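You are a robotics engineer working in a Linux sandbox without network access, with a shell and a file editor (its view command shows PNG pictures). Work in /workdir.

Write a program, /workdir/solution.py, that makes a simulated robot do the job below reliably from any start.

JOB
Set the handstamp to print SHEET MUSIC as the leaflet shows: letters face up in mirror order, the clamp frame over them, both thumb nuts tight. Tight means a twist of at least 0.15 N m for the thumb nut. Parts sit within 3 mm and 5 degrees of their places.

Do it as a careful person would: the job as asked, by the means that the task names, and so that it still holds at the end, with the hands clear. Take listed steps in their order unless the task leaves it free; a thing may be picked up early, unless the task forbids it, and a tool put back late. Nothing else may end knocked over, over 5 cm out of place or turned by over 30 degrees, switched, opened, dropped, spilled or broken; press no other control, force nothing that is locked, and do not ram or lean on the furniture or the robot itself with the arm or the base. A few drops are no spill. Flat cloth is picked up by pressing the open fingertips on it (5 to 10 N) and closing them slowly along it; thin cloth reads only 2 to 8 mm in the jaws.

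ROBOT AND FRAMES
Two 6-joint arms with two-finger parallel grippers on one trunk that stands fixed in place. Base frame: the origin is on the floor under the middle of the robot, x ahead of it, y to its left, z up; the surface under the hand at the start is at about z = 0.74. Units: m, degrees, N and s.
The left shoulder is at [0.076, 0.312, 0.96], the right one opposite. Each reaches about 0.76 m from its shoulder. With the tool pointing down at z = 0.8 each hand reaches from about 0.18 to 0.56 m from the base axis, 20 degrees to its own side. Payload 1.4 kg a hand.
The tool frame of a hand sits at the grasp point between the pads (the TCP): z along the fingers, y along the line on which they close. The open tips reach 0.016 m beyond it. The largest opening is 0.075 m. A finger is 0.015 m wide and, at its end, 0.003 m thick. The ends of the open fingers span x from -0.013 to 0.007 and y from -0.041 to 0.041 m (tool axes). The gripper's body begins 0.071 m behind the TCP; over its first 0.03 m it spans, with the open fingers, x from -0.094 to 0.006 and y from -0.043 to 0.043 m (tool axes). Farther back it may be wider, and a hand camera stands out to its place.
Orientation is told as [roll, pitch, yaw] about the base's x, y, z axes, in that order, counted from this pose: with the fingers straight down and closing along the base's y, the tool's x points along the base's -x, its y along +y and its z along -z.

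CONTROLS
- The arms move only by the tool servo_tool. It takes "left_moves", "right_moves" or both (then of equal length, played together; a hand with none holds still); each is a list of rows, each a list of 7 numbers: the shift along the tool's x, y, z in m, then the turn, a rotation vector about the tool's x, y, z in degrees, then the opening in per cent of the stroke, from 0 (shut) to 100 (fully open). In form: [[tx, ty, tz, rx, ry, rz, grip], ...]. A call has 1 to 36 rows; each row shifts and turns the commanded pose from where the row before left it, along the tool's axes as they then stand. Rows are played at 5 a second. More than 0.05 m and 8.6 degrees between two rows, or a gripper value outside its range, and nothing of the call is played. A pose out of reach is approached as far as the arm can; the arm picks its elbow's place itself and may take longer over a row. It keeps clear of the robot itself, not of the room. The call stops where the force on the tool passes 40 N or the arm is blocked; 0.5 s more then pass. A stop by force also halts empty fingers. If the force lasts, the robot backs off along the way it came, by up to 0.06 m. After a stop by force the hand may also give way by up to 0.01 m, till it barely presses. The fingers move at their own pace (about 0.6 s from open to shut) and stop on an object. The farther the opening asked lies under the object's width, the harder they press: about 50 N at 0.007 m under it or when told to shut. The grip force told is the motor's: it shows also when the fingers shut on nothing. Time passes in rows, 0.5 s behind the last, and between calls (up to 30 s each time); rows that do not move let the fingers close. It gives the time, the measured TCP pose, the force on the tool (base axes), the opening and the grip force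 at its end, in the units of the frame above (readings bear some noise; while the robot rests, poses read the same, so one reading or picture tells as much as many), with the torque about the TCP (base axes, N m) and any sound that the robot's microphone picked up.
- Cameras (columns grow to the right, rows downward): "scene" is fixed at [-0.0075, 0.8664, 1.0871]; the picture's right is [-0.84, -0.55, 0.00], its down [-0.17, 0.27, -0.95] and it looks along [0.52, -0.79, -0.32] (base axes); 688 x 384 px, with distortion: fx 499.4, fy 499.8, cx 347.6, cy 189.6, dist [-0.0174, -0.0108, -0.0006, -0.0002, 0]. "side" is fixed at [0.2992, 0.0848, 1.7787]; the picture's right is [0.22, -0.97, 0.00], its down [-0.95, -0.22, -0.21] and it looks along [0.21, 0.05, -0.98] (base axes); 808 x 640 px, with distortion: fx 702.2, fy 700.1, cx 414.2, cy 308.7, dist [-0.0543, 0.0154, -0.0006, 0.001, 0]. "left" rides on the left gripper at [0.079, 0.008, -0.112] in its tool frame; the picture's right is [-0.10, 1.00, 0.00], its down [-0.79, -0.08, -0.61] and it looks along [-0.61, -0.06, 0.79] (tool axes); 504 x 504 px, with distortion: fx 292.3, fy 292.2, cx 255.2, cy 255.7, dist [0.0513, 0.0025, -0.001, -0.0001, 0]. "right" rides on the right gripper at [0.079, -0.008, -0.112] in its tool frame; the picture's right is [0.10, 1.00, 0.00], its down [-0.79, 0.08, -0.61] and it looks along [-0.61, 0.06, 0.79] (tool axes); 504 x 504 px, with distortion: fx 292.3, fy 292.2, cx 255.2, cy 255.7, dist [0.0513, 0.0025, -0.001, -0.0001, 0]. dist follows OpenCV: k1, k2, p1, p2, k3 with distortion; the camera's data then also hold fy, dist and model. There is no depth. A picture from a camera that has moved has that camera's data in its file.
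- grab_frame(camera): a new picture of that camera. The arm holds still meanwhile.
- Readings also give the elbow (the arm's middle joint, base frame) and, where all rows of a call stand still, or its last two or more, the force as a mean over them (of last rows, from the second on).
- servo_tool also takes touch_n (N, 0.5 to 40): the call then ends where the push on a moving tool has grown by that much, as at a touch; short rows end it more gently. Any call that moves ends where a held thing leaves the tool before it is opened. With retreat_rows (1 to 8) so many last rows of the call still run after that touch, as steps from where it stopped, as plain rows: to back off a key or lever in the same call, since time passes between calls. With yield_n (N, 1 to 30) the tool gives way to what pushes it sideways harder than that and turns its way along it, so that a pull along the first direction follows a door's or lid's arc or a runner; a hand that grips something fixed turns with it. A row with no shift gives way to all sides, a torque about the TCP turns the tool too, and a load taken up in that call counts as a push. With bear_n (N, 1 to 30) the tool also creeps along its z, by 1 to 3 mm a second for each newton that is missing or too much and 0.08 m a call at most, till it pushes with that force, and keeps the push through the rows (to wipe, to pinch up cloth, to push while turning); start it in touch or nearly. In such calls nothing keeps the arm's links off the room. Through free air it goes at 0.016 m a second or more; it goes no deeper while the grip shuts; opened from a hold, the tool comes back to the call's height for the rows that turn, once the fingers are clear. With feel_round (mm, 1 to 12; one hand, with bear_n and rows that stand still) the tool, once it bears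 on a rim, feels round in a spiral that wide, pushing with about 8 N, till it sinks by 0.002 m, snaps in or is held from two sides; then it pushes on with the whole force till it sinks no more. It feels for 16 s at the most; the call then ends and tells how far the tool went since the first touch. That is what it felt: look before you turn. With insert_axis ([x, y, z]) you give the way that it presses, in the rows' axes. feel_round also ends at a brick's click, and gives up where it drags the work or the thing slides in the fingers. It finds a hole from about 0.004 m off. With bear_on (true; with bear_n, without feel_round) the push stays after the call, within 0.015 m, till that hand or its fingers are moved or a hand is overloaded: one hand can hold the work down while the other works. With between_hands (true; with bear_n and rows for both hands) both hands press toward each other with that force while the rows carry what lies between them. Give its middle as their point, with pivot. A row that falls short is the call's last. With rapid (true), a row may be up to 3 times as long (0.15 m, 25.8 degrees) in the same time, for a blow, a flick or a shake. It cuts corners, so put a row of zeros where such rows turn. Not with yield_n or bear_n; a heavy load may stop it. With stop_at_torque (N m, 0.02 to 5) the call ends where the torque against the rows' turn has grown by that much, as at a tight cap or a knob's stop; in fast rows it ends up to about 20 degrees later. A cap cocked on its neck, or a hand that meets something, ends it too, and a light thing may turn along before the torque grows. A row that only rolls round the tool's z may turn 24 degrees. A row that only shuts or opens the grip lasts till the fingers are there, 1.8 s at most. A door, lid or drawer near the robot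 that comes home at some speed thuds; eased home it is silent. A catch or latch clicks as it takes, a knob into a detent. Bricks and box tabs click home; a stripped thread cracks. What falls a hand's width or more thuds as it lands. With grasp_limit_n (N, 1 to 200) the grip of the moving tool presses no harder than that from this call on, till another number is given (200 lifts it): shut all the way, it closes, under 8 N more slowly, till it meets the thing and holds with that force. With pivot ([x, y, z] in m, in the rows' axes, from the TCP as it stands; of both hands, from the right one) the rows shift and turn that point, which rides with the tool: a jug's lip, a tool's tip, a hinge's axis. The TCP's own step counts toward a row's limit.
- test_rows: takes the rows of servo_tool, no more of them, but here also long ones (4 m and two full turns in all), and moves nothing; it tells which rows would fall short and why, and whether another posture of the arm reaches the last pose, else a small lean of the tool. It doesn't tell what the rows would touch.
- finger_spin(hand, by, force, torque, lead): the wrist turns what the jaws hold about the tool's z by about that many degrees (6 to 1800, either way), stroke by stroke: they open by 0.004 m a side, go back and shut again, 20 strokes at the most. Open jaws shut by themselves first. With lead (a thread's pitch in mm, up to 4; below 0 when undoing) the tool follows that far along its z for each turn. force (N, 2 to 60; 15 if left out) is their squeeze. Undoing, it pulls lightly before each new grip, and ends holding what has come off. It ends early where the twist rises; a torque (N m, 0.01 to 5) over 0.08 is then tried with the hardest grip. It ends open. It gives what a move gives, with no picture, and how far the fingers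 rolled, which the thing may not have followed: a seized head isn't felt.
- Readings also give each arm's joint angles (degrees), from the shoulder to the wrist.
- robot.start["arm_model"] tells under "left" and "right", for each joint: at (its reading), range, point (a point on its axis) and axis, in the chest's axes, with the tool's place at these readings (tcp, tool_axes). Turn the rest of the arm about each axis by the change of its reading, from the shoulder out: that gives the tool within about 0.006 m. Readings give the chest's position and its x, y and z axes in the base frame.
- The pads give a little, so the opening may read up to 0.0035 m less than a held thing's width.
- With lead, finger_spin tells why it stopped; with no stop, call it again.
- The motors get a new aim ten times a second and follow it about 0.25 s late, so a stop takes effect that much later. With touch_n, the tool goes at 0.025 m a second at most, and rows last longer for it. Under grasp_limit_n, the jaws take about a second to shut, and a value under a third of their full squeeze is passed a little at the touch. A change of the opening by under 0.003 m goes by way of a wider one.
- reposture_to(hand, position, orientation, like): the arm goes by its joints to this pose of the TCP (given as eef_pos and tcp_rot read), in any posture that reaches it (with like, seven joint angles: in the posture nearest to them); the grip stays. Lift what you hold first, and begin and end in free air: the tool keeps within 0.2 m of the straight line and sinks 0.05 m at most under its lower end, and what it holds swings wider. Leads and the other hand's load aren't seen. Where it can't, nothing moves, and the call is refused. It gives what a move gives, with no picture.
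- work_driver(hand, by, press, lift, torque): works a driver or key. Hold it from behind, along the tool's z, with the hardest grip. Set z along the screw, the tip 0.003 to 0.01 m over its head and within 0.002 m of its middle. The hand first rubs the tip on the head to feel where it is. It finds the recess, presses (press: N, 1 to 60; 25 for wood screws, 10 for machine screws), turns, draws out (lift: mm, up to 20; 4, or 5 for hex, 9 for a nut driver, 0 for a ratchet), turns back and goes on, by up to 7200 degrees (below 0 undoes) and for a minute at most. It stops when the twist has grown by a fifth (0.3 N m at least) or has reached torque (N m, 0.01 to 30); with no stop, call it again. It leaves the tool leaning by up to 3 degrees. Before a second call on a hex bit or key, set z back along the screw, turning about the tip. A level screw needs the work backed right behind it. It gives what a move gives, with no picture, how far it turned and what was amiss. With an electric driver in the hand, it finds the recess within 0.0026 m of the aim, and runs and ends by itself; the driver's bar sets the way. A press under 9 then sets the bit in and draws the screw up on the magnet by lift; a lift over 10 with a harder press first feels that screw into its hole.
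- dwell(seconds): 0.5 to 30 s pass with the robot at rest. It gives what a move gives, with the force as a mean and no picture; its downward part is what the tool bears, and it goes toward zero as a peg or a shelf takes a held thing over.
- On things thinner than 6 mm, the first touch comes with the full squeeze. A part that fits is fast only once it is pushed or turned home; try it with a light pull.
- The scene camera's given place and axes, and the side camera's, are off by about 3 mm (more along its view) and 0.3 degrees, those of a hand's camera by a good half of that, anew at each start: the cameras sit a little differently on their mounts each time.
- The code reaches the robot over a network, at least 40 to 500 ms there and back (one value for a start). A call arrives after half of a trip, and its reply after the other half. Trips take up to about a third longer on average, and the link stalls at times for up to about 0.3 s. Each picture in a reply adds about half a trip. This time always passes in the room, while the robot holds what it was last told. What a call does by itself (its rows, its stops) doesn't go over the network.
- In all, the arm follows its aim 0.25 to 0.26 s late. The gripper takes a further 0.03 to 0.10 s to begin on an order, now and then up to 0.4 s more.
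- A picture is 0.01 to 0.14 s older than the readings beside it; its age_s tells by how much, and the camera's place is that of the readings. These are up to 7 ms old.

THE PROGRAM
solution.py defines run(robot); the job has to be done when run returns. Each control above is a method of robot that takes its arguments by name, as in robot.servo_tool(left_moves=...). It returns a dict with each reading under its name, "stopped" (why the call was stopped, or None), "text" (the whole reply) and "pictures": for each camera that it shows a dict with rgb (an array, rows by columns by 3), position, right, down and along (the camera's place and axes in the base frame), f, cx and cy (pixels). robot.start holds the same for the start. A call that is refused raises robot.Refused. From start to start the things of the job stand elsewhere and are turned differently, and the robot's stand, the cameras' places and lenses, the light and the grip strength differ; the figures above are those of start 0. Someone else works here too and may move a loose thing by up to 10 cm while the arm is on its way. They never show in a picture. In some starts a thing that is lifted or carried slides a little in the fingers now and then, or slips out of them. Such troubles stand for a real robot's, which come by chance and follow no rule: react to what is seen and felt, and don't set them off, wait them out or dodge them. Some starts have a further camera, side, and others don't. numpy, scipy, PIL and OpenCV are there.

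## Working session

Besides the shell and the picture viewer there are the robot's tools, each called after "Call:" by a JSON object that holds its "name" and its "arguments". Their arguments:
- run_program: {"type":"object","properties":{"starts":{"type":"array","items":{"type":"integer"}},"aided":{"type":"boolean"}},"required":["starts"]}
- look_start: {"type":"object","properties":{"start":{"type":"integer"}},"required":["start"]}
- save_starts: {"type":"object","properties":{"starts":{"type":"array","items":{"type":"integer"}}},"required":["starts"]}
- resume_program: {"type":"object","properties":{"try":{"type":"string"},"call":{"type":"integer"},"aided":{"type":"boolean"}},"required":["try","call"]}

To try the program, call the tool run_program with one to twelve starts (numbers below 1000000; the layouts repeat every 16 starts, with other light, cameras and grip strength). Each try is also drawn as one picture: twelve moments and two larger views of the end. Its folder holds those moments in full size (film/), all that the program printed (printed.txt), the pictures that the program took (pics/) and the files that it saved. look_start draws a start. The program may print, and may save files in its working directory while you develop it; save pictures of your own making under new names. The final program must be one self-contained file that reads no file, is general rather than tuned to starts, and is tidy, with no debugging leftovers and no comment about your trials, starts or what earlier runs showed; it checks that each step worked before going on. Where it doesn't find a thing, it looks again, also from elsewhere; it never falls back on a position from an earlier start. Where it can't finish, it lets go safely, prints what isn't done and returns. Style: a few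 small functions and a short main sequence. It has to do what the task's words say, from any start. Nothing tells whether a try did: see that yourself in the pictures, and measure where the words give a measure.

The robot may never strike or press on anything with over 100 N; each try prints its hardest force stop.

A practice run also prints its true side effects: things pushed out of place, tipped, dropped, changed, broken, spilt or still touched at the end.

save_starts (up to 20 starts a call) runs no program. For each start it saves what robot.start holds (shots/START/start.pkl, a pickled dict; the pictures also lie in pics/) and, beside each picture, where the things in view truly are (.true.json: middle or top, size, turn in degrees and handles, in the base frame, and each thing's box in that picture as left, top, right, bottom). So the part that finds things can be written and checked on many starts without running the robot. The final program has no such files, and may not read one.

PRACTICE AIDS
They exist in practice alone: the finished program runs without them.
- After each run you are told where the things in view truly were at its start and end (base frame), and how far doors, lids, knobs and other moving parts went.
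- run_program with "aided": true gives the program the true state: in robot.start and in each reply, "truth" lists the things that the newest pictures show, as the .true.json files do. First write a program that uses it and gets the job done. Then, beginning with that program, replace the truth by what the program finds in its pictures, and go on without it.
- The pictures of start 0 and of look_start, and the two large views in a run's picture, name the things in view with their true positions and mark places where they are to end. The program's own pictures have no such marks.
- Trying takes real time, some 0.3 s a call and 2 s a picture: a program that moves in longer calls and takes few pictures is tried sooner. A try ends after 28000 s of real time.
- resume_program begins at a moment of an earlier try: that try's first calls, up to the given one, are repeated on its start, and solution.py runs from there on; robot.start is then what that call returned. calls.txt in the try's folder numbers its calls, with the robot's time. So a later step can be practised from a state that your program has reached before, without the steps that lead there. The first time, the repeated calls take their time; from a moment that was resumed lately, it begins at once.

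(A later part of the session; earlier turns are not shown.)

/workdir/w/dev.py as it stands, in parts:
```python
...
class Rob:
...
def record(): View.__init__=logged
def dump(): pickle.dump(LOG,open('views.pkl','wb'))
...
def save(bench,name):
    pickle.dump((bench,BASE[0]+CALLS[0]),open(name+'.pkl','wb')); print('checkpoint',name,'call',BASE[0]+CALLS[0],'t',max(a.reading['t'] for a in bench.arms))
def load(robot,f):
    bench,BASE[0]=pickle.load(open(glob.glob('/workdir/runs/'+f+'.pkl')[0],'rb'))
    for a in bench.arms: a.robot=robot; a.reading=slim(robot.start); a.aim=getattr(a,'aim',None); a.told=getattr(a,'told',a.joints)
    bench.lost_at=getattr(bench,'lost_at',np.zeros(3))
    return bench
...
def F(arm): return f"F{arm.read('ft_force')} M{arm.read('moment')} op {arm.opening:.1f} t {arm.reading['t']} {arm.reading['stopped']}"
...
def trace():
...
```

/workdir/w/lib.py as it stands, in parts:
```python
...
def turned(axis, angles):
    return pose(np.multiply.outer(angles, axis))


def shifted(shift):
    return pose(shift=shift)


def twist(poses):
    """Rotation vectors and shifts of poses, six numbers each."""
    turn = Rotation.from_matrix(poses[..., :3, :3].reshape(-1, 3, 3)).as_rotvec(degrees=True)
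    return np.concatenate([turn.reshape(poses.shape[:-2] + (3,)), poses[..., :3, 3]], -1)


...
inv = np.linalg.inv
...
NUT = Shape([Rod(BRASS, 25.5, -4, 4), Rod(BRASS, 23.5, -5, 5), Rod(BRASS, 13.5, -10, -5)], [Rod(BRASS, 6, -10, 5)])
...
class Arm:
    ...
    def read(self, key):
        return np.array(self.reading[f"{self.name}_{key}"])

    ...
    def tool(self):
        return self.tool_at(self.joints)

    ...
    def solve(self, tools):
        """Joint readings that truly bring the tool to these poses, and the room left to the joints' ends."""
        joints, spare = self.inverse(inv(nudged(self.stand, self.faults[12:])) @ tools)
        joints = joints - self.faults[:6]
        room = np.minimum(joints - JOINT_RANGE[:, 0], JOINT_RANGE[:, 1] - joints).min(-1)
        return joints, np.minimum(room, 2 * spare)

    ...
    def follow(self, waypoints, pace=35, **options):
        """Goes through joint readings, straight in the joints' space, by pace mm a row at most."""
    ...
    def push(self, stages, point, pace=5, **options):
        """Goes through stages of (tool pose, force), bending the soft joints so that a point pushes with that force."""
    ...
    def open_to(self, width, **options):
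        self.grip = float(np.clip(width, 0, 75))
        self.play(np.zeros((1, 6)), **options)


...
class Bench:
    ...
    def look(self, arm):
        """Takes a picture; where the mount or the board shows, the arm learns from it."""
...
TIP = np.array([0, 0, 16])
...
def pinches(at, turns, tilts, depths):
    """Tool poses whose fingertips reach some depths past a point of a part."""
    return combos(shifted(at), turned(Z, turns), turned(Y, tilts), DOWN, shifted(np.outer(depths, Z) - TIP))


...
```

```bash
cd /workdir/w; cat src/60_plan.py src/80_job.py
```

```text
# ---------------------------------------------------------------------------------------- planning

TIP = np.array([0, 0, 16])
GAP = 18                                # the open fingers stand this much wider than the part
NEVER = 1e6


def about(point, turns):
    return combos(shifted(point), turns, shifted(-np.asarray(point)))


def clearance(tools, opening, things):
    """The least gap between the hand and the table, the board and the things, for each tool pose."""
    local = hand_points(opening, 4 if things else 99)
    points = carry(tools, local)
    gaps = np.minimum(points[..., 2] - TABLE_Z, inside_area(points) + 15)
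    low = points[..., 2] < SAFE_Z
    points, low_gaps = points[low], gaps[low]
    for shape, place in [(BOARD, np.eye(4))] + things:
        shape, inside = SLAB if shape is MOUNT else shape, carry(place, shape.edge)
        near = np.all([(p > a - 12) & (p < b + 12) for p, a, b in zip(points.T, inside.min(0), inside.max(0))], 0)
        low_gaps[near] = np.minimum(low_gaps[near], shape.distance(carry(inv(place), points[near])))
    gaps[low] = low_gaps
    return (gaps - 0.025 * length(local - TIP)).min(-1)


def raised(tools, way):
    """Tool poses drawn back in the steepest direction in which the fingers slide off a part."""
    across = tools[..., :3, 1]
    return shifted(way * unit(Z - across[..., 2:] * across)) @ tools


def effort(arm, tools, openings, things):
    """What it costs to bring the tool to each pose, with these openings: high if cramped, slanted or far."""
    shape, tools = tools.shape[:-2], tools.reshape(-1, 4, 4)
    cost, slant = np.full(len(tools), NEVER), angle_between(tools[:, :3, 2], -Z)
    index = np.nonzero((slant < 68) & (np.abs(tools[:, 2, 1]) < 0.7))[0]
    room = np.minimum(arm.solve(tools[index])[1], arm.solve(raised(tools[index], 50))[1] + 4)
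    index, room, gap = index[room > 3], room[room > 3], NEVER
    for opening, around in [(max(openings), [])] + [(opening, things) for opening in openings if things]:
        gap = np.minimum(gap, clearance(tools[index], opening, around))
        index, room, gap = index[gap > 0.5], room[gap > 0.5], gap[gap > 0.5]
    cost[index] = (slant[index] / 30) ** 2 + 5 / np.minimum(gap, 8) + 12 / np.minimum(room, 25)
    return cost.reshape(shape)


def pinches(at, turns, tilts, depths):
    """Tool poses whose fingertips reach some depths past a point of a part."""
    return combos(shifted(at), turned(Z, turns), turned(Y, tilts), DOWN, shifted(np.outer(depths, Z) - TIP))


class Grasps:
    """The ways to hold a kind of part: tool poses in the part's frame, each with a cost."""

    def __init__(self, shape, width, tools, cost):
        free = shape.distance(carry(tools, hand_points(width + 1))).min(-1) > 0
        self.width, self.tools, self.cost = width, tools[free], np.resize(cost, len(tools))[free]


GRASPS = {BLOCK: Grasps(BLOCK, 18, pinches((0, 0, 8), (0, 90, 180, 270), np.arange(-135, 136, 5), (10, 6, 3)), (0, 0.5, 2)),
          NUT: Grasps(NUT, 25.5, pinches((0, 0, 0), np.arange(0, 360, 15), np.arange(-55, 56, 5), (6, 4)), (0, 0.5)),
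          FRAME: Grasps(FRAME, 28, np.vstack([pinches((0, y, 0), (90, 270), np.arange(-45, 46, 7.5), (5, 3.5, 2))
                                              for y in (78, -78)]), (0, 1, 3))}


def pick_options(bench, arm, part):
    """For each grasp, the cheapest tool pose to pick a part up with, and its cost; the closing line may slope a little."""
    grasps, skews = GRASPS[part.shape], np.array([0, 8, -8, 16, -16, 24, -24])
    tools = (part.pose @ grasps.tools)[:, None]
    across, pinch = tools[..., :3, 1], shifted(carry(tools, [0.6 * TIP])[..., 0, :])
    tools = pinch @ pose(skews[:, None] * unit(np.cross(across, Z))) @ inv(pinch) @ tools
    cost = effort(arm, tools, [grasps.width + GAP], bench.things()) + (skews / 9) ** 2
    return tools[np.arange(len(tools)), cost.argmin(1)], cost.min(1) + grasps.cost


def long_reach(bench, arm, part, opening):
    """The tool pose, in any orientation, that best reaches a part, and its merit: below 0 the hand is cramped."""
    low, high = np.array([(-90, 20, -60, 0, 0), (90, 65, 60, 12 * (part.shape is BLOCK and upright(part.pose)), 5)])
    tries = RANDOM.uniform(low, high, (20000, 5))
    for _ in range(5):
        yaw, slant, roll, height, depth = tries.T
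        tools = (shifted(part.at + np.outer(height, Z)) @ turned(Z, yaw) @ turned(Y, -slant) @ DOWN
                 @ turned(Z, roll) @ shifted(np.outer(depth, Z) - TIP))
        merit = 5 * np.minimum(np.minimum(arm.solve(tools)[1], arm.solve(raised(tools, 50))[1]) - 2, 0)
        keep = np.argsort(-merit)[:1500]
        merit = (merit + 0.3 * depth - 0.1 * height - 6 * tools[:, 2, 1] ** 2)[keep]
        merit += np.minimum(clearance(tools[keep], opening, bench.things()), 6)
        best = keep[np.argsort(-merit)[:30]]
        tries = np.clip(tries[best].repeat(50, 0) + RANDOM.normal(0, (4, 1.5, 4, 1, 1), (1500, 5)), low, high)
    return merit.max(), arm, tools[best[0]]


def free_spots(bench, part):
    """Roomy spots on the ground, well apart, where a part can be set down for a while."""
    spots = grid(np.arange(-230, 131, 20), np.arange(-320, 321, 20), (0.0,))
    spots[:, 2] = ground(spots)
    room = np.min([np.min([s.distance(carry(inv(place), spots + 10 * Z)) for s in shape.solids], 0)
                   for shape, place in bench.things(part)], 0)
    edge = np.abs(BOARD.solids[0].excess(spots)[:, :2].max(-1))
    reach = np.sort([length((spots - arm.stand[:3, 3])[:, :2]) for arm in bench.arms], 0)
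    merit = np.minimum(room, 75) - 0.1 * np.abs(reach[0] - 390) - 0.15 * np.maximum(reach[1] - 480, 0)
    merit[(edge < 22) | (room < 40)], chosen = -NEVER, []
    while len(chosen) < 6 and merit.max() > -NEVER:
        chosen.append(spots[merit.argmax()])
        merit[length(spots - chosen[-1]) < 90] = -NEVER
    return shifted(chosen)


def free_places(bench, part):
    """Poses at the free spots: standing, and for a lying block also lying as it does."""
    rests = RESTING[part.shape][:1]
    if part.shape is BLOCK and not upright(part.pose):
        sides = combos(RESTING[BLOCK][1:3], turned(Z, (0, 180)))
        rests = rests + [sides[(sides[:, 2, :3] @ part.pose[2, :3]).argmax()]]
    return combos(free_spots(bench, part), turned(Z, np.arange(0, 360 if part.shape is BLOCK else 1, 30)), rests)


# A block that is let go on an edge of its foot, tipped like this, comes to stand.
TIPPED = np.vstack([about((x, y, -18), pose(16 * np.cross(Z, unit(np.array([x, y, 0])))))
                    for x, y in ((12, 0), (-12, 0), (0, 9), (0, -9))])


class Route:
    """The cheapest ways to bring a part to one of its goals, with stops on the table to grasp it anew.

    A goal is a list of poses that the part has to pass, the last of them its place.
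    """
    STOP = 12

    def __init__(self, bench, part, goals):
        self.bench, self.part, self.goals, self.grasps, self.stops = bench, part, goals, GRASPS[part.shape], None
        self.onward = [self.placing(arm, goals, self.grasps.tools).min(0) for arm in bench.arms]

    def placing(self, arm, goals, grasps):
        """The cost for each goal and grasp."""
        openings = [self.grasps.width + GAP] + [self.grasps.width - 1] * (goals.shape[1] > 1)
        return effort(arm, goals[:, None] @ grasps[:, None], openings, self.bench.things(self.part)).mean(-1)

    def allow_stops(self):
        if self.stops is not None or self.part.shape is FRAME:
            return
        places = free_places(self.bench, self.part)
        standing = np.nonzero((places[:, 2, 2] > 0.8) & (self.part.shape is BLOCK and not upright(self.part.pose)))[0]
        self.stops = np.vstack([places, combos(places[standing], TIPPED)])[:, None]
        comes_to = np.concatenate([np.arange(len(places)), standing.repeat(len(TIPPED))])
        holds = [self.placing(arm, self.stops, self.grasps.tools) for arm in self.bench.arms]
        for _ in range(3):
            leave = np.min([(h[:len(places)] + o + self.grasps.cost).min(1) for h, o in zip(holds, self.onward)], 0)
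            self.from_stop = self.STOP + leave[comes_to] + 2 * (np.arange(len(comes_to)) >= len(places))
            self.onward = [np.minimum(o, (h + self.from_stop[:, None]).min(0)) for h, o in zip(holds, self.onward)]

    def first_pick(self):
        """The arm, the tool pose and the grasp to pick the part up with, if there are any."""
        tools, costs = zip(*[pick_options(self.bench, arm, self.part) for arm in self.bench.arms])
        if np.add(costs, self.onward).min() > self.STOP + 6:
            self.allow_stops()
        total = np.add(costs, self.onward)
        which, grasp = np.unravel_index(total.argmin(), total.shape)
        self.cost = total.min()
        return total.min() < NEVER / 9 and (self.bench.arms[which], tools[which][grasp], self.grasps.tools[grasp])

    def next_place(self, arm):
        """For the part as it lies in the hand: where to put it, and whether that is a goal."""
        grasp = inv(arm.in_hand)[None]
        direct = self.placing(arm, self.goals, grasp)[:, 0]
        if direct.min() > 2 * self.STOP:
            self.allow_stops()
            if self.stops is not None:
                by_stop = self.placing(arm, self.stops, grasp)[:, 0] + np.minimum(self.from_stop, 999)
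                if by_stop.min() < min(direct.min(), NEVER / 9):
                    return self.stops[by_stop.argmin(), -1], False
        if direct.min() > NEVER / 9:
            raise Trouble("no place to put it")
        return self.goals[direct.argmin(), -1], True


def cornered(place, lean, back, up):
    """A block's pose at its pocket: tipped onto the near right corner of its foot, drawn back from there, and raised."""
    corner = place[:3, 3] - (12, 9, 18)
    return shifted((back, back, up)) @ about(corner, pose(lean * np.array([5, -6, 0])))[0] @ place


def pocket_goals(letter, at):
    places = combos(shifted((*at, POCKET_Z + 18)), turned(Z, (0, 180) if letter in SYMMETRIC else (0,)))
    return np.array([[cornered(place, 1, 4.5, 8), cornered(place, 1, 0, 4), place] for place in places])


# --------------------------------------------------------------------------------------------- job

def persist(bench, what, step, *details):
    """Repeats a step until it tells that it is done."""
    for _ in range(12):
        try:
            if step(bench, *details):
                return
        except Trouble as trouble:
            print(f"{what}: {trouble}")
            recover(bench)
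    raise Trouble(f"{what} could not be put in place")


def search(bench, found):
    """Looks for a missing part, first where it was lost, then all over with a fresh mind."""
    bench.survey(bench.lost_at, enough=found)
    if not found():
        bench.parts = [part for part in bench.parts if part.done]
        bench.survey()


def set_letter(bench, letter, at):
    """One stage towards a letter in its pocket: finding it, standing it up to be read, or carrying it."""
    def candidates():
        blocks = [block for block in bench.loose(BLOCK) if block.letter in (letter, None)]
        return sorted(blocks, key=lambda block: (block.letter == letter, upright(block.pose)))

    if not candidates():
        return search(bench, candidates)
    block = candidates()[-1]
    if block.letter:
        return advance(bench, block, pocket_goals(letter, at), seat_block)
    if upright(block.pose):
        return bench.examine(block)
    places = free_places(bench, block)
    advance(bench, block, combos(places[places[:, 2, 2] > 0.8], np.vstack([[np.eye(4)], TIPPED]))[:, None], set_down)
```

```bash
cd /workdir/w; cat src/70_handling.py; cat dev.py; cat ../solution.py
```

```text
# ---------------------------------------------------------------------------------------- handling

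def above(arm, tool):
    """The tool pose drawn out far enough to travel."""
    rise = raised(tool, 1)[2, 3] - tool[2, 3]
    return raised(tool, max(SAFE_Z - lowest(arm, tool), 35) / rise)


def approach(bench, arm, tool):
    bench.go(arm, arm.solve(above(arm, tool))[0])


def withdraw(arm):
    arm.move(above(arm, arm.tool), 12)


def descend(arm, tool):
    """Comes down to a tool pose in two stages, of which the second makes good the lag of the first."""
    if arm.move(raised(tool, 15)) or arm.move(tool, 6):
        raise Trouble("the hand met something on its way down")
    arm.settle(tool, 2, 1)


def holding(arm):
    return 8 < arm.opening < 48


def check_hold(bench, arm, first=False):
    """Looks how the part lies in the fingers; gives its pose on the mount and the mount's pose as the arm reads it."""
    shape = arm.load.shape
    if not holding(arm):
        raise Trouble("it slipped out of the fingers")
    view, start, best = bench.look(arm), arm.tool @ arm.in_hand, None
    spread = spread_of([4, 10, 3, 4, 1, 4] if first else [1, 10, 1, 4, 0.5, 4], arm.tool[:3, :3])
    for attempt in range(5):
        guess = seek(view, shape, start, spread)[0] if attempt > 1 else np.zeros(6)
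        fit = refine(view, [shape], start, spread, guess, bench.things(), (8, 6) * (attempt == 1) + (4, 3, 2, 1.5))
        best = fit if best is None or fit.support > best.support else best
        if best.support > 0.75 or attempt > 1 and best.support > 0.6:
            break
    if best.support < 0.3 or abs(arm.opening - GRASPS[shape].width) > 4:
        raise Trouble("it does not lie well in the fingers")
    arm.in_hand = inv(arm.tool) @ best.pose
    return inv(view.mount) @ best.pose, view.mount


def take(bench, arm, part, tool, opening):
    """Closes the fingers on a part, after a last look at it, and lifts it."""
    planned = part.pose
    approach(bench, arm, tool)
    for _ in range(4):
        view, before = bench.look(arm), part.at
        if not bench.refit(view, part) and view.shows(carry(part.pose, part.shape.edge), bench.things(part)).mean() > 0.6:
            bench.forget(part, part.at)
            bench.notice(view)
            raise Trouble("it is no longer where it was")
        if length(part.at - before) < 5:
            break
    bench.notice(view)
    change = twist(inv(planned) @ part.pose)
    if length(change[:3]) > 15 or length(change[3:]) > 12:
        raise Trouble("it lies otherwise than it did")
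    arm.grip = opening
    descend(arm, part.pose @ inv(planned) @ tool)
    arm.open_to(0)
    arm.load, arm.in_hand = part, inv(arm.tool) @ part.pose
    withdraw(arm)
    if not holding(arm):
        raise Trouble("the fingers did not get hold of it")


def release(arm):
    """Opens the fingers a little and draws them off."""
    arm.load = None
    arm.open_to(arm.opening + GAP)
    withdraw(arm)
    arm.open_to(75)


def set_down(bench, arm, place):
    """Sets the held part on the ground, lets go and looks how it has come to lie."""
    part, tool = arm.load, place @ inv(arm.in_hand)
    approach(bench, arm, tool)
    if not holding(arm):
        raise Trouble("it slipped out of the fingers")
    arm.move(raised(tool, 12))
    arm.push([(tool, -force * Z) for force in (0.5, 1.5, 1.5, 0.3)], arm.in_hand[:3, 3])
    release(arm)
    bench.forget(part, place[:3, 3])
    bench.notice(bench.look(arm))


def set_aside(bench, arm):
    """Sets the held part down at a free spot, the same way up as it was picked."""
    part = arm.load
    foot = part.at * (1, 1, 0) + (carry(part.pose, part.shape.edge)[:, 2].min()) * Z
    places = combos(free_spots(bench, part), turned(Z, np.arange(0, 360, 15)), shifted(-foot) @ part.pose)
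    cost = effort(arm, places @ inv(arm.in_hand), [arm.opening + GAP], bench.things())
    set_down(bench, arm, places[cost.argmin()])


def fetch(bench, part):
    """Brings a part nearer that lies too far off for a proper grasp."""
    opening = 44 if part.shape is NUT or upright(part.pose) else 58
    merit, arm, tool = max((long_reach(bench, arm, part, opening) for arm in bench.arms), key=lambda option: option[0])
    if merit < -8:
        raise Trouble("it is out of reach")
    take(bench, arm, part, tool, opening)
    set_aside(bench, arm)


def advance(bench, part, goals, finish):
    """Brings a part one stage on: nearer, to a better grasp, or to a goal, where finish puts it; tells if it is there."""
    route = Route(bench, part, goals)
    if not (first := route.first_pick()):
        return fetch(bench, part)
    arm, tool, grasp = first
    take(bench, arm, part, tool, GRASPS[part.shape].width + GAP)
    miss = carry(arm.in_hand @ grasp, [TIP])[0] - TIP
    arm.in_hand = shifted(miss * (1, 0, 1)) @ inv(grasp)        # the pads square the part up and centre it
    check_hold(bench, arm, first=True)
    place, final = route.next_place(arm)
    (finish if final else set_down)(bench, arm, place)
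    return final


def recover(bench):
    """Frees the hands after a step that failed."""
    for arm in bench.arms:
        if lowest(arm, arm.tool) < SAFE_Z - 15:
            withdraw(arm)
        if arm.load and holding(arm):
            set_aside(bench, arm)
        elif arm.load:
            bench.forget(arm.load, arm.tool[:3, 3])
        arm.load = None
        if arm.grip < 75:
            arm.open_to(75)


# The way of a block into its pocket: its lean, how far back and up it is, and its push along x, y and z.
SEATING = [(1, 4.5, 8, 0, 0, -1), (1, 4.5, 7.5, 0, 0, -1.5), (1, 4.5, 7.5, 0, 0, -1.5),
           (1, 1, 6, -2.5, 0, -1.5), (1, 1, 6, -2.5, 0, -1.5), (1, 0, 6, -0.5, -2.5, -1.5), (1, 0, 6, -0.5, -2.5, -1.5),
           (1, 0, 5, -2.5, -0.5, -2), (1, 0, 5, -2.5, -0.5, -2), (1, 0, 4, -0.5, -2.5, -2), (0.6, 0, 2, -1, -1, -3),
           (0, 0, 0, 0, 0, -5), (0, 0, 0, 0, 0, -5), (0, 0, 0, 0, 0, -0.7)]


def seat_block(bench, arm, place):
    """Dips a corner of the block's foot into the pocket, slides it into the pocket's corner and presses it home."""
    block = arm.load
    for attempt in range(4):
        approach(bench, arm, cornered(place, 1, 4.5, 8) @ inv(arm.in_hand))
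        mount = shifted(RANDOM.normal(0, 0.6 * attempt, 3) * (1, 1, 0)) @ check_hold(bench, arm)[1]
        arm.move(mount @ cornered(place, 1, 4.5, 20) @ inv(arm.in_hand), 10)
        corner = carry(arm.in_hand @ inv(place), [place[:3, 3] - (12, 9, 18)])[0]
        arm.push([(mount @ cornered(place, *stage[:3]) @ inv(arm.in_hand), stage[3:]) for stage in SEATING], corner, 8)
        error = check_hold(bench, arm)[0][:3, 3] - place[:3, 3]
        if length(error[:2]) < 4 and error[2] < 4.5:
            block.pose, block.done = place, True
            return release(arm)
        withdraw(arm)
    raise Trouble("it did not go into its pocket")




SHAKE = [(4, 0), (-4, 0), (0, 4), (0, -4), (7, 0), (-7, 0), (0, 7), (0, -7), (0, 0)]


def sink(arm, place, offsets):
    """Leads the held part through offsets from a place; tells how high above the place it ends."""
    arm.push([(shifted(offset) @ place @ inv(arm.in_hand), np.zeros(3)) for offset in offsets], TIP, 4)
    return (inv(place) @ arm.tool @ arm.in_hand)[2, 3]


def seat_frame(bench, arm, place):
    """Lowers the frame over the blocks and onto the studs, shaking it off any ledge, and lets it go."""
    for _ in range(6):
        approach(bench, arm, place @ inv(arm.in_hand))
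        arm.move(shifted(34 * Z) @ place @ inv(arm.in_hand), 10)
        goal = check_hold(bench, arm)[1] @ place
        sink(arm, goal, [(0, 0, height) for height in (29, 22, 13)] + [(x, y, 12) for x, y in SHAKE])
        if sink(arm, goal, [(0, 0, 8)]) < 14:
            sink(arm, goal, [(0, 0, 1)])
            if carry(check_hold(bench, arm)[0], [(0, y, -3) for _, y in STUDS])[:, 2].max() < STUD_Z - 4:
                bench.frame.pose = place
                return release(arm)
        withdraw(arm)
    raise Trouble("it did not go over the blocks")


def start_nut(bench, arm, place):
    """Touches the nut to the stud, looks how far off it is and tries anew, until it slides onto the stud's tip."""
    approach(bench, arm, place @ inv(arm.in_hand))
    arm.move(shifted(18 * Z) @ place @ inv(arm.in_hand), 10)
    for _ in range(10):
        seen, mount = check_hold(bench, arm)
        error = seen[:3, 3] - place[:3, 3]
        if length(error[:2]) < 2.5 and error[2] < -3.5:
            return mount
        if error[2] < 6:
            arm.move(shifted((6 - error[2]) * Z) @ arm.tool)
        arm.move(mount @ shifted(5 * Z) @ place @ inv(arm.in_hand), 10)
        sink(arm, mount @ place, [(0, 0, 2), (0, 0, -3), (0, 0, -9)])
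    withdraw(arm)
    raise Trouble("it did not go onto its stud")
"""dev harness: logs every View, draws overlays"""
import pickle,time,sys,os,copy,json,glob
import lib
from lib import *
np.set_printoptions(precision=2,suppress=True,linewidth=170)
LOG=[]; CALLS=[0]
class Rob:
    def __init__(s,robot): s._r=robot; s.start=robot.start; s.Refused=robot.Refused
    def __getattr__(s,n):
        if n.startswith('_'): raise AttributeError(n)
        f=getattr(s._r,n)
        def g(**k):
            CALLS[0]+=1; return f(**k)
        return g
    def __getstate__(s): return {}
_init=View.__init__
def slim(r): return {k:v for k,v in r.items() if k not in('pictures','arm_model','text')}
def logged(s,arm,picture):
    _init(s,arm,picture); s.no=len(LOG)
    LOG.append(dict(call=CALLS[0],name=arm.name,reading=slim(arm.reading),picture=picture,stand=arm.stand.copy(),faults=arm.faults.copy(),shifts=list(arm.camera_shifts),
        load=arm.load and (kind(arm.load.shape),arm.in_hand.copy())))
def kind(s): return [n for n in 'BOARD MOUNT REST FRAME BLOCK NUT CLAMP'.split() if getattr(lib,n) is s][0]
def record(): View.__init__=logged
def dump(): pickle.dump(LOG,open('views.pkl','wb'))
class Fake:
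    start={'chest position':[0,0,.96],**{n+k:v for n in ('left','right') for k,v in (('_eef_pos',[.3,0,1.]),('_tcp_rot',[0,0,0.]))}}
def mkview(e,arm=None):
    if arm is None:
        arm=Arm(Fake,e['name']); arm.stand=e['stand']; arm.faults=e['faults']; arm.camera_shifts=e.get('shifts',[])
    arm.reading=e['reading']
    return View(arm,e['picture'])
def overlay(view,items,sc=2,col=(0,255,255)):
    im=cv2.resize(np.clip(view.rgb[:,:,::-1]*1.2,0,255).astype(np.uint8),None,fx=sc,fy=sc,interpolation=cv2.INTER_CUBIC)
    for shape,P in items:
        e=shape.edge; e=e[~shape.hides(e,(inv(P)@view.pose)[:3,3])]; u=view.project(e,P); u=u[view.sees(u)]
        for a in (u+.5)*sc-.5: im[max(0,int(round(a[1]))),max(0,int(round(a[0])))]=col
    c,_=cv2.findContours(cv2.resize(view.clear,None,fx=sc,fy=sc),cv2.RETR_LIST,cv2.CHAIN_APPROX_SIMPLE); cv2.drawContours(im,c,-1,(255,0,255),1)
    return im
def sheet(ims,nc,out='/workdir/w/a.png'):
    ims=list(ims)
    while len(ims)%nc: ims.append(ims[0]*0)
    cv2.imwrite(out,np.vstack([np.hstack(ims[i:i+nc]) for i in range(0,len(ims),nc)]))
def label(im,t,y=16): cv2.putText(im,str(t),(4,y),0,.5,(0,0,0),3); cv2.putText(im,str(t),(4,y),0,.5,(0,255,255),1); return im
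def truth(n):
    th={}
    for f in glob.glob(f'/workdir/shots/{n%16}/pics/*.true.json'):
        for t in json.load(open(f))['things']:
            if 'centre' in t: th[(t['name'],tuple(t['centre']))]=t
    m=[t for t in th.values() if t['name']=='stamp mount'][0]; o=np.array([*m['centre'][:2],.747])
    return [dict(t,at=1000*(np.array(t['centre'])-o)) for t in th.values()]
def zoom(view,items,at,mm=32,size=330):
    u=view.project(np.array([at],float))[0]; S=size/2/(mm*292/length(at-view.pose[:3,3]))
    im=cv2.warpAffine(np.clip(view.rgb[:,:,::-1]*1.15,0,255).astype(np.uint8),np.array([[S,0,size/2-S*u[0]],[0,S,size/2-S*u[1]]]),(size,size),flags=cv2.INTER_CUBIC)
    for shape,P in items:
        e=carry(P,shape.edge); e=e[view.shows(e,items)]
        for a in (view.project(e)-u)*S+size/2:
            if abs(a).max()<2000: cv2.circle(im,tuple(a.round().astype(int).tolist()),1,(255,0,0),-1)
    return im
def _shape(n): return getattr(lib,n)
Shape.__reduce__=lambda s:(_shape,(kind(s),))
BASE=[0]
def save(bench,name):
    pickle.dump((bench,BASE[0]+CALLS[0]),open(name+'.pkl','wb')); print('checkpoint',name,'call',BASE[0]+CALLS[0],'t',max(a.reading['t'] for a in bench.arms))
def load(robot,f):
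    bench,BASE[0]=pickle.load(open(glob.glob('/workdir/runs/'+f+'.pkl')[0],'rb'))
    for a in bench.arms: a.robot=robot; a.reading=slim(robot.start); a.aim=getattr(a,'aim',None); a.told=getattr(a,'told',a.joints)
    bench.lost_at=getattr(bench,'lost_at',np.zeros(3))
    return bench
def show(bench,n):
    T=truth(n)
    for q in bench.parts:
        t=min(T,key=lambda t:length(t['at']-q.at))
        print(' ',kind(q.shape),q.letter,t['name'][:9],(q.at-t['at']).round(1),'tilt %.0f/%d'%(angle_between(q.pose[:3,2],Z),t['tilt']))
def F(arm): return f"F{arm.read('ft_force')} M{arm.read('moment')} op {arm.opening:.1f} t {arm.reading['t']} {arm.reading['stopped']}"
def prepare(robot,n):
    b=Bench(robot); t0=time.time()
    for a in b.arms:
        b.calibrate(a); print(a.name,len(a.sightings),a.faults[:6],a.stand[:3,3]+a.faults[15:],a.reading['t'],len(LOG),round(time.time()-t0))
    b.survey(); print('survey',len(LOG),round(time.time()-t0))
    for p in list(b.parts):
        if p.shape is BLOCK and upright(p.pose) and not p.letter and p in b.parts: b.examine(p)
    print('examined',len(LOG),round(time.time()-t0)); show(b,n)
    save(b,'surveyed'); return b
def err(b,arm,goal,tag=''):
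    v=check_hold(b,arm); e=twist(inv(v.bench.pose@goal)@v.held.pose)
    print(tag,'err',e,'hand',twist(inv(arm.in_hand))[3:],'sup %.2f %.2f'%(v.held.support,v.bench.support),F(arm)); return v

T0=time.time()
def desc(tool): return f"sl{angle_between(tool[:3,2],-Z):.0f}{'c' if tool[2,0]<0 else 'b'} sk{np.degrees(np.arcsin(tool[2,1])):.0f}"
def now(): return f"c{BASE[0]+CALLS[0]} v{len(LOG)} {time.time()-T0:.0f}s"
def trace():
    def wrap(name,fmt):
        f=getattr(lib,name)
        def g(*a,**k):
            print(now(),name,fmt(*a),flush=True); return f(*a,**k)
        setattr(lib,name,g)
    P=lambda p:f"{kind(p.shape)} {p.letter} {p.at.round()} up{p.pose[2,2]:.2f}"
    wrap('take',lambda b,arm,p,tool,o:f"{arm.name} {P(p)} {desc(tool)}")
    wrap('set_down',lambda b,arm,place:f"{place[:3,3].round()} up{place[2,2]:.2f} {desc(place@inv(arm.in_hand))}")
    wrap('seat_block',lambda b,arm,place:f"{place[:3,3].round()} {desc(place@inv(arm.in_hand))}")
    wrap('fetch',lambda b,p:P(p)); wrap('search',lambda b,f:b.lost_at.round())
import sys; sys.path.insert(0,'/workdir/w')
from dev import *
def run(robot):
    robot=Rob(robot); record(); trace()
    b=load(robot,'023_start0/nutheld'); arm=b.arms[0]
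    ch=lib.check_hold
    def c2(*a,**k):
        r=ch(*a,**k); print('    seen',twist(r[0])-(0,0,0,0,92,52),'mount',twist(r[1])[2:]); return r
    lib.check_hold=c2
    try:
        arm.in_hand=shifted(arm.in_hand[:3,3]-3*Z)@inv(DOWN)
        mount=start_nut(b,arm,shifted((0,92,52)))
        save(b,'started')
        hand=arm.in_hand.copy(); hand[:3,:3]=inv(DOWN)[:3,:3]
        axis=(arm.tool@hand)[:3,3]; print(axis)
        at=lambda yaw,z: shifted((*axis[:2],z))@turned(Z,yaw)@inv(hand)
        z=axis[2]; yaw0=0
        for k in range(7):
            stop=arm.push([(at(y,z),(0,0,-2)) for y in np.linspace(yaw0,-80,int((yaw0+80)/20)+1)],TIP,20,stop_at_torque=0.2,grasp_limit_n=15)
            P=arm.tool@hand; e=twist(shifted(-axis)@P)
            print(k,'turn',e,F(arm),arm.read('grasp_force'))
            z=c2(b,arm); z=(z[1]@z[0])[2,3]
            if stop: break
            arm.follow([arm.solve(at(-80,z))[0]])
            arm.open_to(44); yaw0=80
            arm.follow(arm.solve(np.array([at(y,z) for y in np.arange(-60,81,20)]))[0]); e=twist(shifted(-axis)@arm.tool@hand)
            arm.open_to(0); print('   back',e,arm.opening)
        save(b,'turned')
    finally: dump()
```

```bash
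cd /workdir; cat > solution.py <<'EOF'
import sys; sys.path.insert(0,'/workdir/w')
from dev import *
def run(robot):
    robot=Rob(robot); record(); trace()
    b=load(robot,'028_start0/turned'); arm=b.arms[0]
    try:
        grasp=pinches((0,0,0),[0],[0],[3])[0]; place=shifted((0,92,40)); arm.load=None
        nut=[p for p in b.parts if p.shape is NUT and p.at[1]==p.at[1]]
        for p in nut: print(p.at)
        at=lambda yaw: mount@place@turned(Z,yaw)@grasp
        arm.open_to(44)
        for k in range(16):
            v=b.look(arm); mount=v.mount
            arm.follow([arm.solve(at(80))[0]]); arm.open_to(0)
            save(b,f's{k}') if k>5 else 0
            stop=arm.push([(at(y),(0,0,-4)) for y in np.arange(80,-81,-20)],TIP,20,stop_at_torque=0.15,grasp_limit_n=15)
            e=twist(inv(mount@place)@arm.tool@inv(grasp))
            print(k,'mount',twist(mount)[2:],'end',e,F(arm),arm.read('grasp_force'))
            if stop: break
            arm.open_to(44)
            arm.follow(arm.solve(np.array([at(y) for y in np.arange(-60,81,20)]))[0])
        v=b.look(arm); print(twist(v.mount))
        save(b,'seated')
    finally: dump()
EOF
```

```text
(no output)
```

Call:
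{"name": "resume_program", "arguments": {"try": "028_start0", "call": 452}}

```text
start 0: the program ran to its end; ended at 1089 s after 66 calls; force stops 0; side effects: stamp nut is still touched; picture: runs/029_start0/film.png
truly, at the start (base frame, m): letter s block middle [0.512, -0.151, 0.765], turned 113.0 degrees; letter h block middle [0.585, 0.402, 0.765], turned 119.0 degrees; letter e block middle [0.575, -0.025, 0.765], turned 79.0 degrees; letter e block middle [0.519, 0.431, 0.765], turned -180.0 degrees; letter t block middle [0.31, 0.15, 0.758], turned 62.0 degrees; letter m block middle [0.348, 0.508, 0.749], turned 7.0 degrees; letter u block middle [0.552, -0.196, 0.765], turned 3.0 degrees; letter s block middle [0.353, 0.251, 0.758], turned 176.0 degrees; letter i block middle [0.346, 0.425, 0.751], turned 83.0 degrees; letter c block middle [0.523, -0.113, 0.765], turned 100.0 degrees; clamp frame middle [0.587, 0.15, 0.764], turned -90.0 degrees; thumb nut middle [0.354, 0.047, 0.747], turned -29.0 degrees; thumb nut middle [0.623, 0.004, 0.754], turned 38.0 degrees; stamp mount middle [0.485, 0.15, 0.768], turned -90.0 degrees; stamp project board middle [0.515, 0.15, 0.743], turned -90.0 degrees
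truly, at the end (base frame, m): letter s block middle [0.464, 0.15, 0.779], turned -90.0 degrees; letter h block middle [0.504, 0.129, 0.779], turned 90.0 degrees; letter e block middle [0.504, 0.172, 0.779], turned -90.0 degrees; letter e block middle [0.504, 0.15, 0.779], turned -90.0 degrees; letter t block middle [0.504, 0.193, 0.779], turned -90.0 degrees; letter m block middle [0.464, 0.107, 0.779], turned -90.0 degrees; letter u block middle [0.464, 0.129, 0.779], turned -90.0 degrees; letter s block middle [0.504, 0.107, 0.779], turned 90.0 degrees; letter i block middle [0.464, 0.172, 0.779], turned 90.0 degrees; letter c block middle [0.464, 0.193, 0.779], turned -90.0 degrees; clamp frame middle [0.483, 0.15, 0.774], turned -90.0 degrees; thumb nut middle [0.484, 0.242, 0.784], turned 4.0 degrees; thumb nut middle [0.623, 0.004, 0.754], turned 38.0 degrees; stamp mount middle [0.484, 0.15, 0.768], turned -90.0 degrees; stamp project board middle [0.515, 0.15, 0.743], turned -90.0 degrees; frame rest middle [0.587, 0.15, 0.754], turned -90.0 degrees
truly, parts that move: closet door slides from 0 (shut) to 880 (open) mm: 880 at the start, 880 to 880 on the way, 880 at the end
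[ 137.54 -146.15    9.3 ]
[-130.71 -104.94    0.  ]
0 mount [-0.73  0.11 -0.08 -0.12] end [ -0.53  -1.19 -79.78   0.86  -2.09  -0.85] F[ 5.7 -1.6  2.9] M[ 0.04 -0.01  0.11] op 24.9 t 918.3 None 10.2
1 mount [-0.59  0.87  0.35  0.3 ] end [ -0.86  -0.57 -79.55   0.14  -2.65  -1.88] F[0.8 0.4 1.8] M[-0.07 -0.11  0.08] op 24.2 t 935.1 None 13.5
2 mount [-0.23  0.62  2.14 -3.3 ] end [ -0.85  -0.78 -79.75   0.31  -4.33  -0.18] F[-0.3 -0.4  3.5] M[ 0.07 -0.09  0.11] op 25.4 t 951.2 None 9.1
3 mount [-0.7   0.22  0.53  0.24] end [ -0.36  -0.55 -79.63   0.43  -1.96   0.61] F[ 6.3 -1.1  3. ] M[0.08 0.15 0.07] op 24.4 t 968.1 None 12.0
4 mount [-0.61  0.23  1.04 -0.14] end [ -0.7   -0.77 -79.91   0.01  -2.43  -1.4 ] F[ 1.5 -0.5  2.4] M[ 0.02 -0.03  0.05] op 24.9 t 984.3 None 11.5
5 mount [-0.32  0.14 -0.84 -0.73] end [ -0.11   0.11 -79.24  -0.23  -0.11  -1.68] F[3.5 0.1 3.1] M[-0.03  0.04  0.07] op 25.4 t 1000.9 None 12.0
checkpoint s6 call 492 t 1011.7
6 mount [-0.42 -0.22  0.54  0.19] end [ -0.79  -0.55 -79.81   0.21  -1.03  -1.02] F[ 8.7 -1.6  2.3] M[0.09 0.17 0.05] op 24.4 t 1019.8 None 14.7
checkpoint s7 call 498 t 1030.6
7 mount [-0.08 -0.31 -0.02 -0.26] end [ -0.35  -0.34 -79.07  -0.22   0.05  -4.26] F[0.3 1.  2.5] M[ 0.   -0.06  0.15] op 25.0 t 1037.5 None 16.6
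checkpoint s8 call 504 t 1048.0
8 mount [-0.03  0.04  0.92  0.68] end [ -0.53  -0.41 -78.61  -1.23  -0.16  -4.55] F[-6.3  1.7  0.5] M[-0.08 -0.04  0.17] op 25.0 t 1055.1 None 16.2
checkpoint s9 call 510 t 1065.5
9 mount [ 0.12 -0.6  -1.29 -3.72] end [ -0.75  -1.2  -78.35   1.94  -3.43  -3.93] F[ 7.8 -2.   0. ] M[0.06 0.12 0.23] op 24.6 t 1072.4 None 14.6
checkpoint s10 call 516 t 1082.7
10 mount [-0.01 -0.41 -3.18 -3.18] end [ -1.41  -3.06 -79.15   5.05 -14.74  -3.97] F[-5.   0.8 -0.2] M[-0.07 -0.07 -0.04] op 0.0 t 1089.0 stopped in row 25 (left hand): the held thing left the tool; the commanded pose is now the measured one 17.6
[-0.23 -0.66  0.21 -0.58  0.97 -0.71]
checkpoint seated call 518 t 1089.0
```

```bash
cd /workdir; cat > solution.py <<'EOF'
import sys; sys.path.insert(0,'/workdir/w')
from dev import *
def nut(robot,tag):
    r=robot.grab_frame(camera='left'); T=r['truth']; T=T['things'] if isinstance(T,dict) else T
    n=[t for t in T if t['name']=='thumb nut' and t.get('centre',[0,0,0])[2]>.77]; m=[t for t in T if t['name']=='stamp mount']
    if tag=='first': print(n,m)
    print('     ',tag,[(t['centre'],t.get('yaw',t.get('turn'))) for t in n+m])
def run(robot):
    robot=Rob(robot); record(); trace()
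    b=load(robot,'029_start0/s6'); arm=b.arms[0]
    try:
        grasp=pinches((0,0,0),[0],[0],[3])[0]; place=shifted((0,92,40)); arm.load=None
        at=lambda yaw: place@turned(Z,yaw)@grasp
        nut(robot,'first')
        for k in range(3):
            for y0 in (80,40,0,-40):
                stop=arm.push([(at(y),(0,0,-2)) for y in (y0-20,y0-40)],TIP,20,grasp_limit_n=15)
                e=twist(inv(place)@arm.tool@inv(grasp))
                print(k,'end',e[2:],F(arm),arm.read('grasp_force')); nut(robot,'')
            arm.open_to(44)
            arm.follow(arm.solve(np.array([at(y) for y in np.arange(-60,81,20)]))[0]); arm.open_to(0)
    finally: dump()
EOF
```

```text
(no output)
```

Call:
{"name": "resume_program", "arguments": {"try": "029_start0", "call": 492, "aided": true}}

```text
start 0: the program ran to its end; ended at 1062 s after 34 calls; force stops 0; side effects: stamp nut is still touched; picture: runs/030_start0/film.png
truly, at the start (base frame, m): letter s block middle [0.512, -0.151, 0.765], turned 113.0 degrees; letter h block middle [0.585, 0.402, 0.765], turned 119.0 degrees; letter e block middle [0.575, -0.025, 0.765], turned 79.0 degrees; letter e block middle [0.519, 0.431, 0.765], turned -180.0 degrees; letter t block middle [0.31, 0.15, 0.758], turned 62.0 degrees; letter m block middle [0.348, 0.508, 0.749], turned 7.0 degrees; letter u block middle [0.552, -0.196, 0.765], turned 3.0 degrees; letter s block middle [0.353, 0.251, 0.758], turned 176.0 degrees; letter i block middle [0.346, 0.425, 0.751], turned 83.0 degrees; letter c block middle [0.523, -0.113, 0.765], turned 100.0 degrees; clamp frame middle [0.587, 0.15, 0.764], turned -90.0 degrees; thumb nut middle [0.354, 0.047, 0.747], turned -29.0 degrees; thumb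 nut middle [0.623, 0.004, 0.754], turned 38.0 degrees; stamp mount middle [0.485, 0.15, 0.768], turned -90.0 degrees; stamp project board middle [0.515, 0.15, 0.743], turned -90.0 degrees
truly, at the end (base frame, m): letter s block middle [0.464, 0.15, 0.779], turned -90.0 degrees; letter h block middle [0.504, 0.128, 0.779], turned 90.0 degrees; letter e block middle [0.504, 0.171, 0.779], turned -90.0 degrees; letter e block middle [0.504, 0.15, 0.779], turned -90.0 degrees; letter t block middle [0.504, 0.193, 0.779], turned -90.0 degrees; letter m block middle [0.464, 0.107, 0.779], turned -90.0 degrees; letter u block middle [0.464, 0.129, 0.779], turned -90.0 degrees; letter s block middle [0.504, 0.107, 0.779], turned 90.0 degrees; letter i block middle [0.464, 0.171, 0.779], turned 90.0 degrees; letter c block middle [0.464, 0.193, 0.779], turned -90.0 degrees; clamp frame middle [0.483, 0.15, 0.774], turned -90.0 degrees; thumb nut middle [0.484, 0.242, 0.784], turned 13.0 degrees; thumb nut middle [0.623, 0.004, 0.754], turned 38.0 degrees; stamp mount middle [0.484, 0.15, 0.768], turned -90.0 degrees; stamp project board middle [0.515, 0.15, 0.743], turned -90.0 degrees; frame rest middle [0.587, 0.15, 0.754], turned -90.0 degrees
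[{'name': 'thumb nut', 'centre': [0.485, 0.241, 0.785], 'size': [0.026, 0.025, 0.015], 'yaw': -136.0, 'tilt': 0, 'foot_top_z': [0.777, 0.793]}] [{'name': 'stamp mount', 'centre': [0.485, 0.149, 0.768], 'size': [0.22, 0.084, 0.042], 'yaw': -90.0, 'tilt': 0, 'foot_top_z': [0.747, 0.789]}]
      first [([0.485, 0.241, 0.785], -136.0), ([0.485, 0.149, 0.768], -90.0)]
0 end [40.35 -0.33 -0.56 -0.4 ] F[-4.6  0.5  0. ] M[0.05 0.1  0.04] op 24.4 t 1013.7 None 14.2
       [([0.485, 0.241, 0.785], -176.0), ([0.485, 0.149, 0.768], -90.0)]
0 end [ 0.44  0.01 -0.39 -0.51] F[-4.6  1.   0.9] M[ 0.06 -0.01  0.09] op 24.4 t 1015.8 None 13.8
       [([0.485, 0.241, 0.785], 145.0), ([0.485, 0.149, 0.768], -90.0)]
0 end [-39.58   0.39  -1.1   -0.13] F[ 8.6 -0.4 -0.2] M[-0.14  0.14  0.08] op 24.4 t 1017.9 None 13.3
       [([0.485, 0.241, 0.785], 105.0), ([0.485, 0.149, 0.768], -90.0)]
0 end [-79.74   0.31  -1.38  -0.62] F[ 4.7 -0.6  1.6] M[-0.01  0.06  0.05] op 24.4 t 1019.9 None 14.3
       [([0.485, 0.241, 0.785], 65.0), ([0.485, 0.149, 0.768], -90.0)]
1 end [40.05  0.16  0.08  0.39] F[-8.4  0.9  2. ] M[ 0.07 -0.12  0.03] op 24.7 t 1030.5 None 7.5
       [([0.485, 0.242, 0.784], 37.0), ([0.485, 0.15, 0.768], -90.0)]
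1 end [ 1.34 -0.78 -0.75  0.36] F[ 1.3 -0.9  1.4] M[0.08 0.06 0.17] op 24.9 t 1032.6 None 16.4
       [([0.485, 0.242, 0.784], 15.0), ([0.485, 0.15, 0.768], -90.0)]
1 end [-39.07  -1.37   0.08  -0.5 ] F[ 3.3 -0.1  1.6] M[-0.02 -0.01  0.22] op 24.9 t 1034.6 None 16.8
       [([0.485, 0.242, 0.784], 15.0), ([0.485, 0.15, 0.768], -90.0)]
1 end [-78.85  -0.63   0.53  -0.69] F[ 7.1 -1.8  1.4] M[0.02 0.02 0.14] op 24.9 t 1036.6 None 16.2
       [([0.485, 0.242, 0.784], 14.0), ([0.485, 0.15, 0.768], -90.0)]
2 end [41.65 -0.25 -0.1   1.68] F[-1.7 -0.8  1.2] M[0.06 0.04 0.18] op 24.7 t 1047.2 None 14.7
       [([0.484, 0.242, 0.784], 14.0), ([0.484, 0.15, 0.768], -90.0)]
2 end [ 1.34 -1.75 -0.46  0.9 ] F[ 0.  -0.9  1.1] M[0.12 0.06 0.17] op 24.8 t 1049.3 None 15.7
       [([0.484, 0.242, 0.784], 13.0), ([0.484, 0.15, 0.768], -90.0)]
2 end [-38.77  -2.09   0.01   0.11] F[ 5.  -0.1  1.4] M[ 0.05 -0.06  0.2 ] op 24.9 t 1051.3 None 16.4
       [([0.484, 0.242, 0.784], 13.0), ([0.484, 0.15, 0.768], -90.0)]
2 end [-78.96  -0.99   0.06  -0.39] F[ 4.8 -1.1  0.3] M[ 0.05 -0.04  0.13] op 24.9 t 1053.3 None 16.6
       [([0.484, 0.242, 0.784], 13.0), ([0.484, 0.15, 0.768], -90.0)]
```

```bash
cd /workdir; tail -3 runs/030_start0/calls.txt | cut -c1-200
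cat > solution.py <<'EOF'
import sys; sys.path.insert(0,'/workdir/w')
from dev import *
def nut(robot):
    r=robot.grab_frame(camera='left'); T=r['truth']; T=T['things'] if isinstance(T,dict) else T
    n=[t for t in T if t['name']=='thumb nut' and t.get('centre',[0,0,0])[2]>.77]; m=[t for t in T if t['name']=='stamp mount']
    return [(t['centre'],t.get('yaw',t.get('turn'))) for t in n+m]
def run(robot):
    robot=Rob(robot); record(); trace()
    b=load(robot,'029_start0/s7'); arm=b.arms[0]
    try:
        grasp=pinches((0,0,0),[0],[0],[3])[0]; place=shifted((0,92,40)); arm.load=None
        at=lambda yaw: place@turned(Z,yaw)@grasp
        stop=arm.push([(at(y),(0,0,-2)) for y in (60,40,20,0,-20)],TIP,20,grasp_limit_n=15)
        print(F(arm),nut(robot))
        for g in (25,35,200):
            arm.open_to(44)
            arm.follow(arm.solve(np.array([at(y) for y in (0,20)]))[0]); arm.open_to(0,grasp_limit_n=g)
            for y in (20,14,8,2,-4,-10,-16):
                stop=arm.push([(at(y),(0,0,-4))],TIP,20)
                e=twist(inv(place)@arm.tool@inv(grasp))
                print(g,y,e[2:],F(arm),arm.read('grasp_force'),nut(robot),[l for l in arm.reading['text'].split('\n') if 'sound' in l or 'heard' in l])
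    finally: dump()
EOF
```

```text
524 1054.6 s servo_tool
525 1060.1 s servo_tool
526 1062.4 s servo_tool
```

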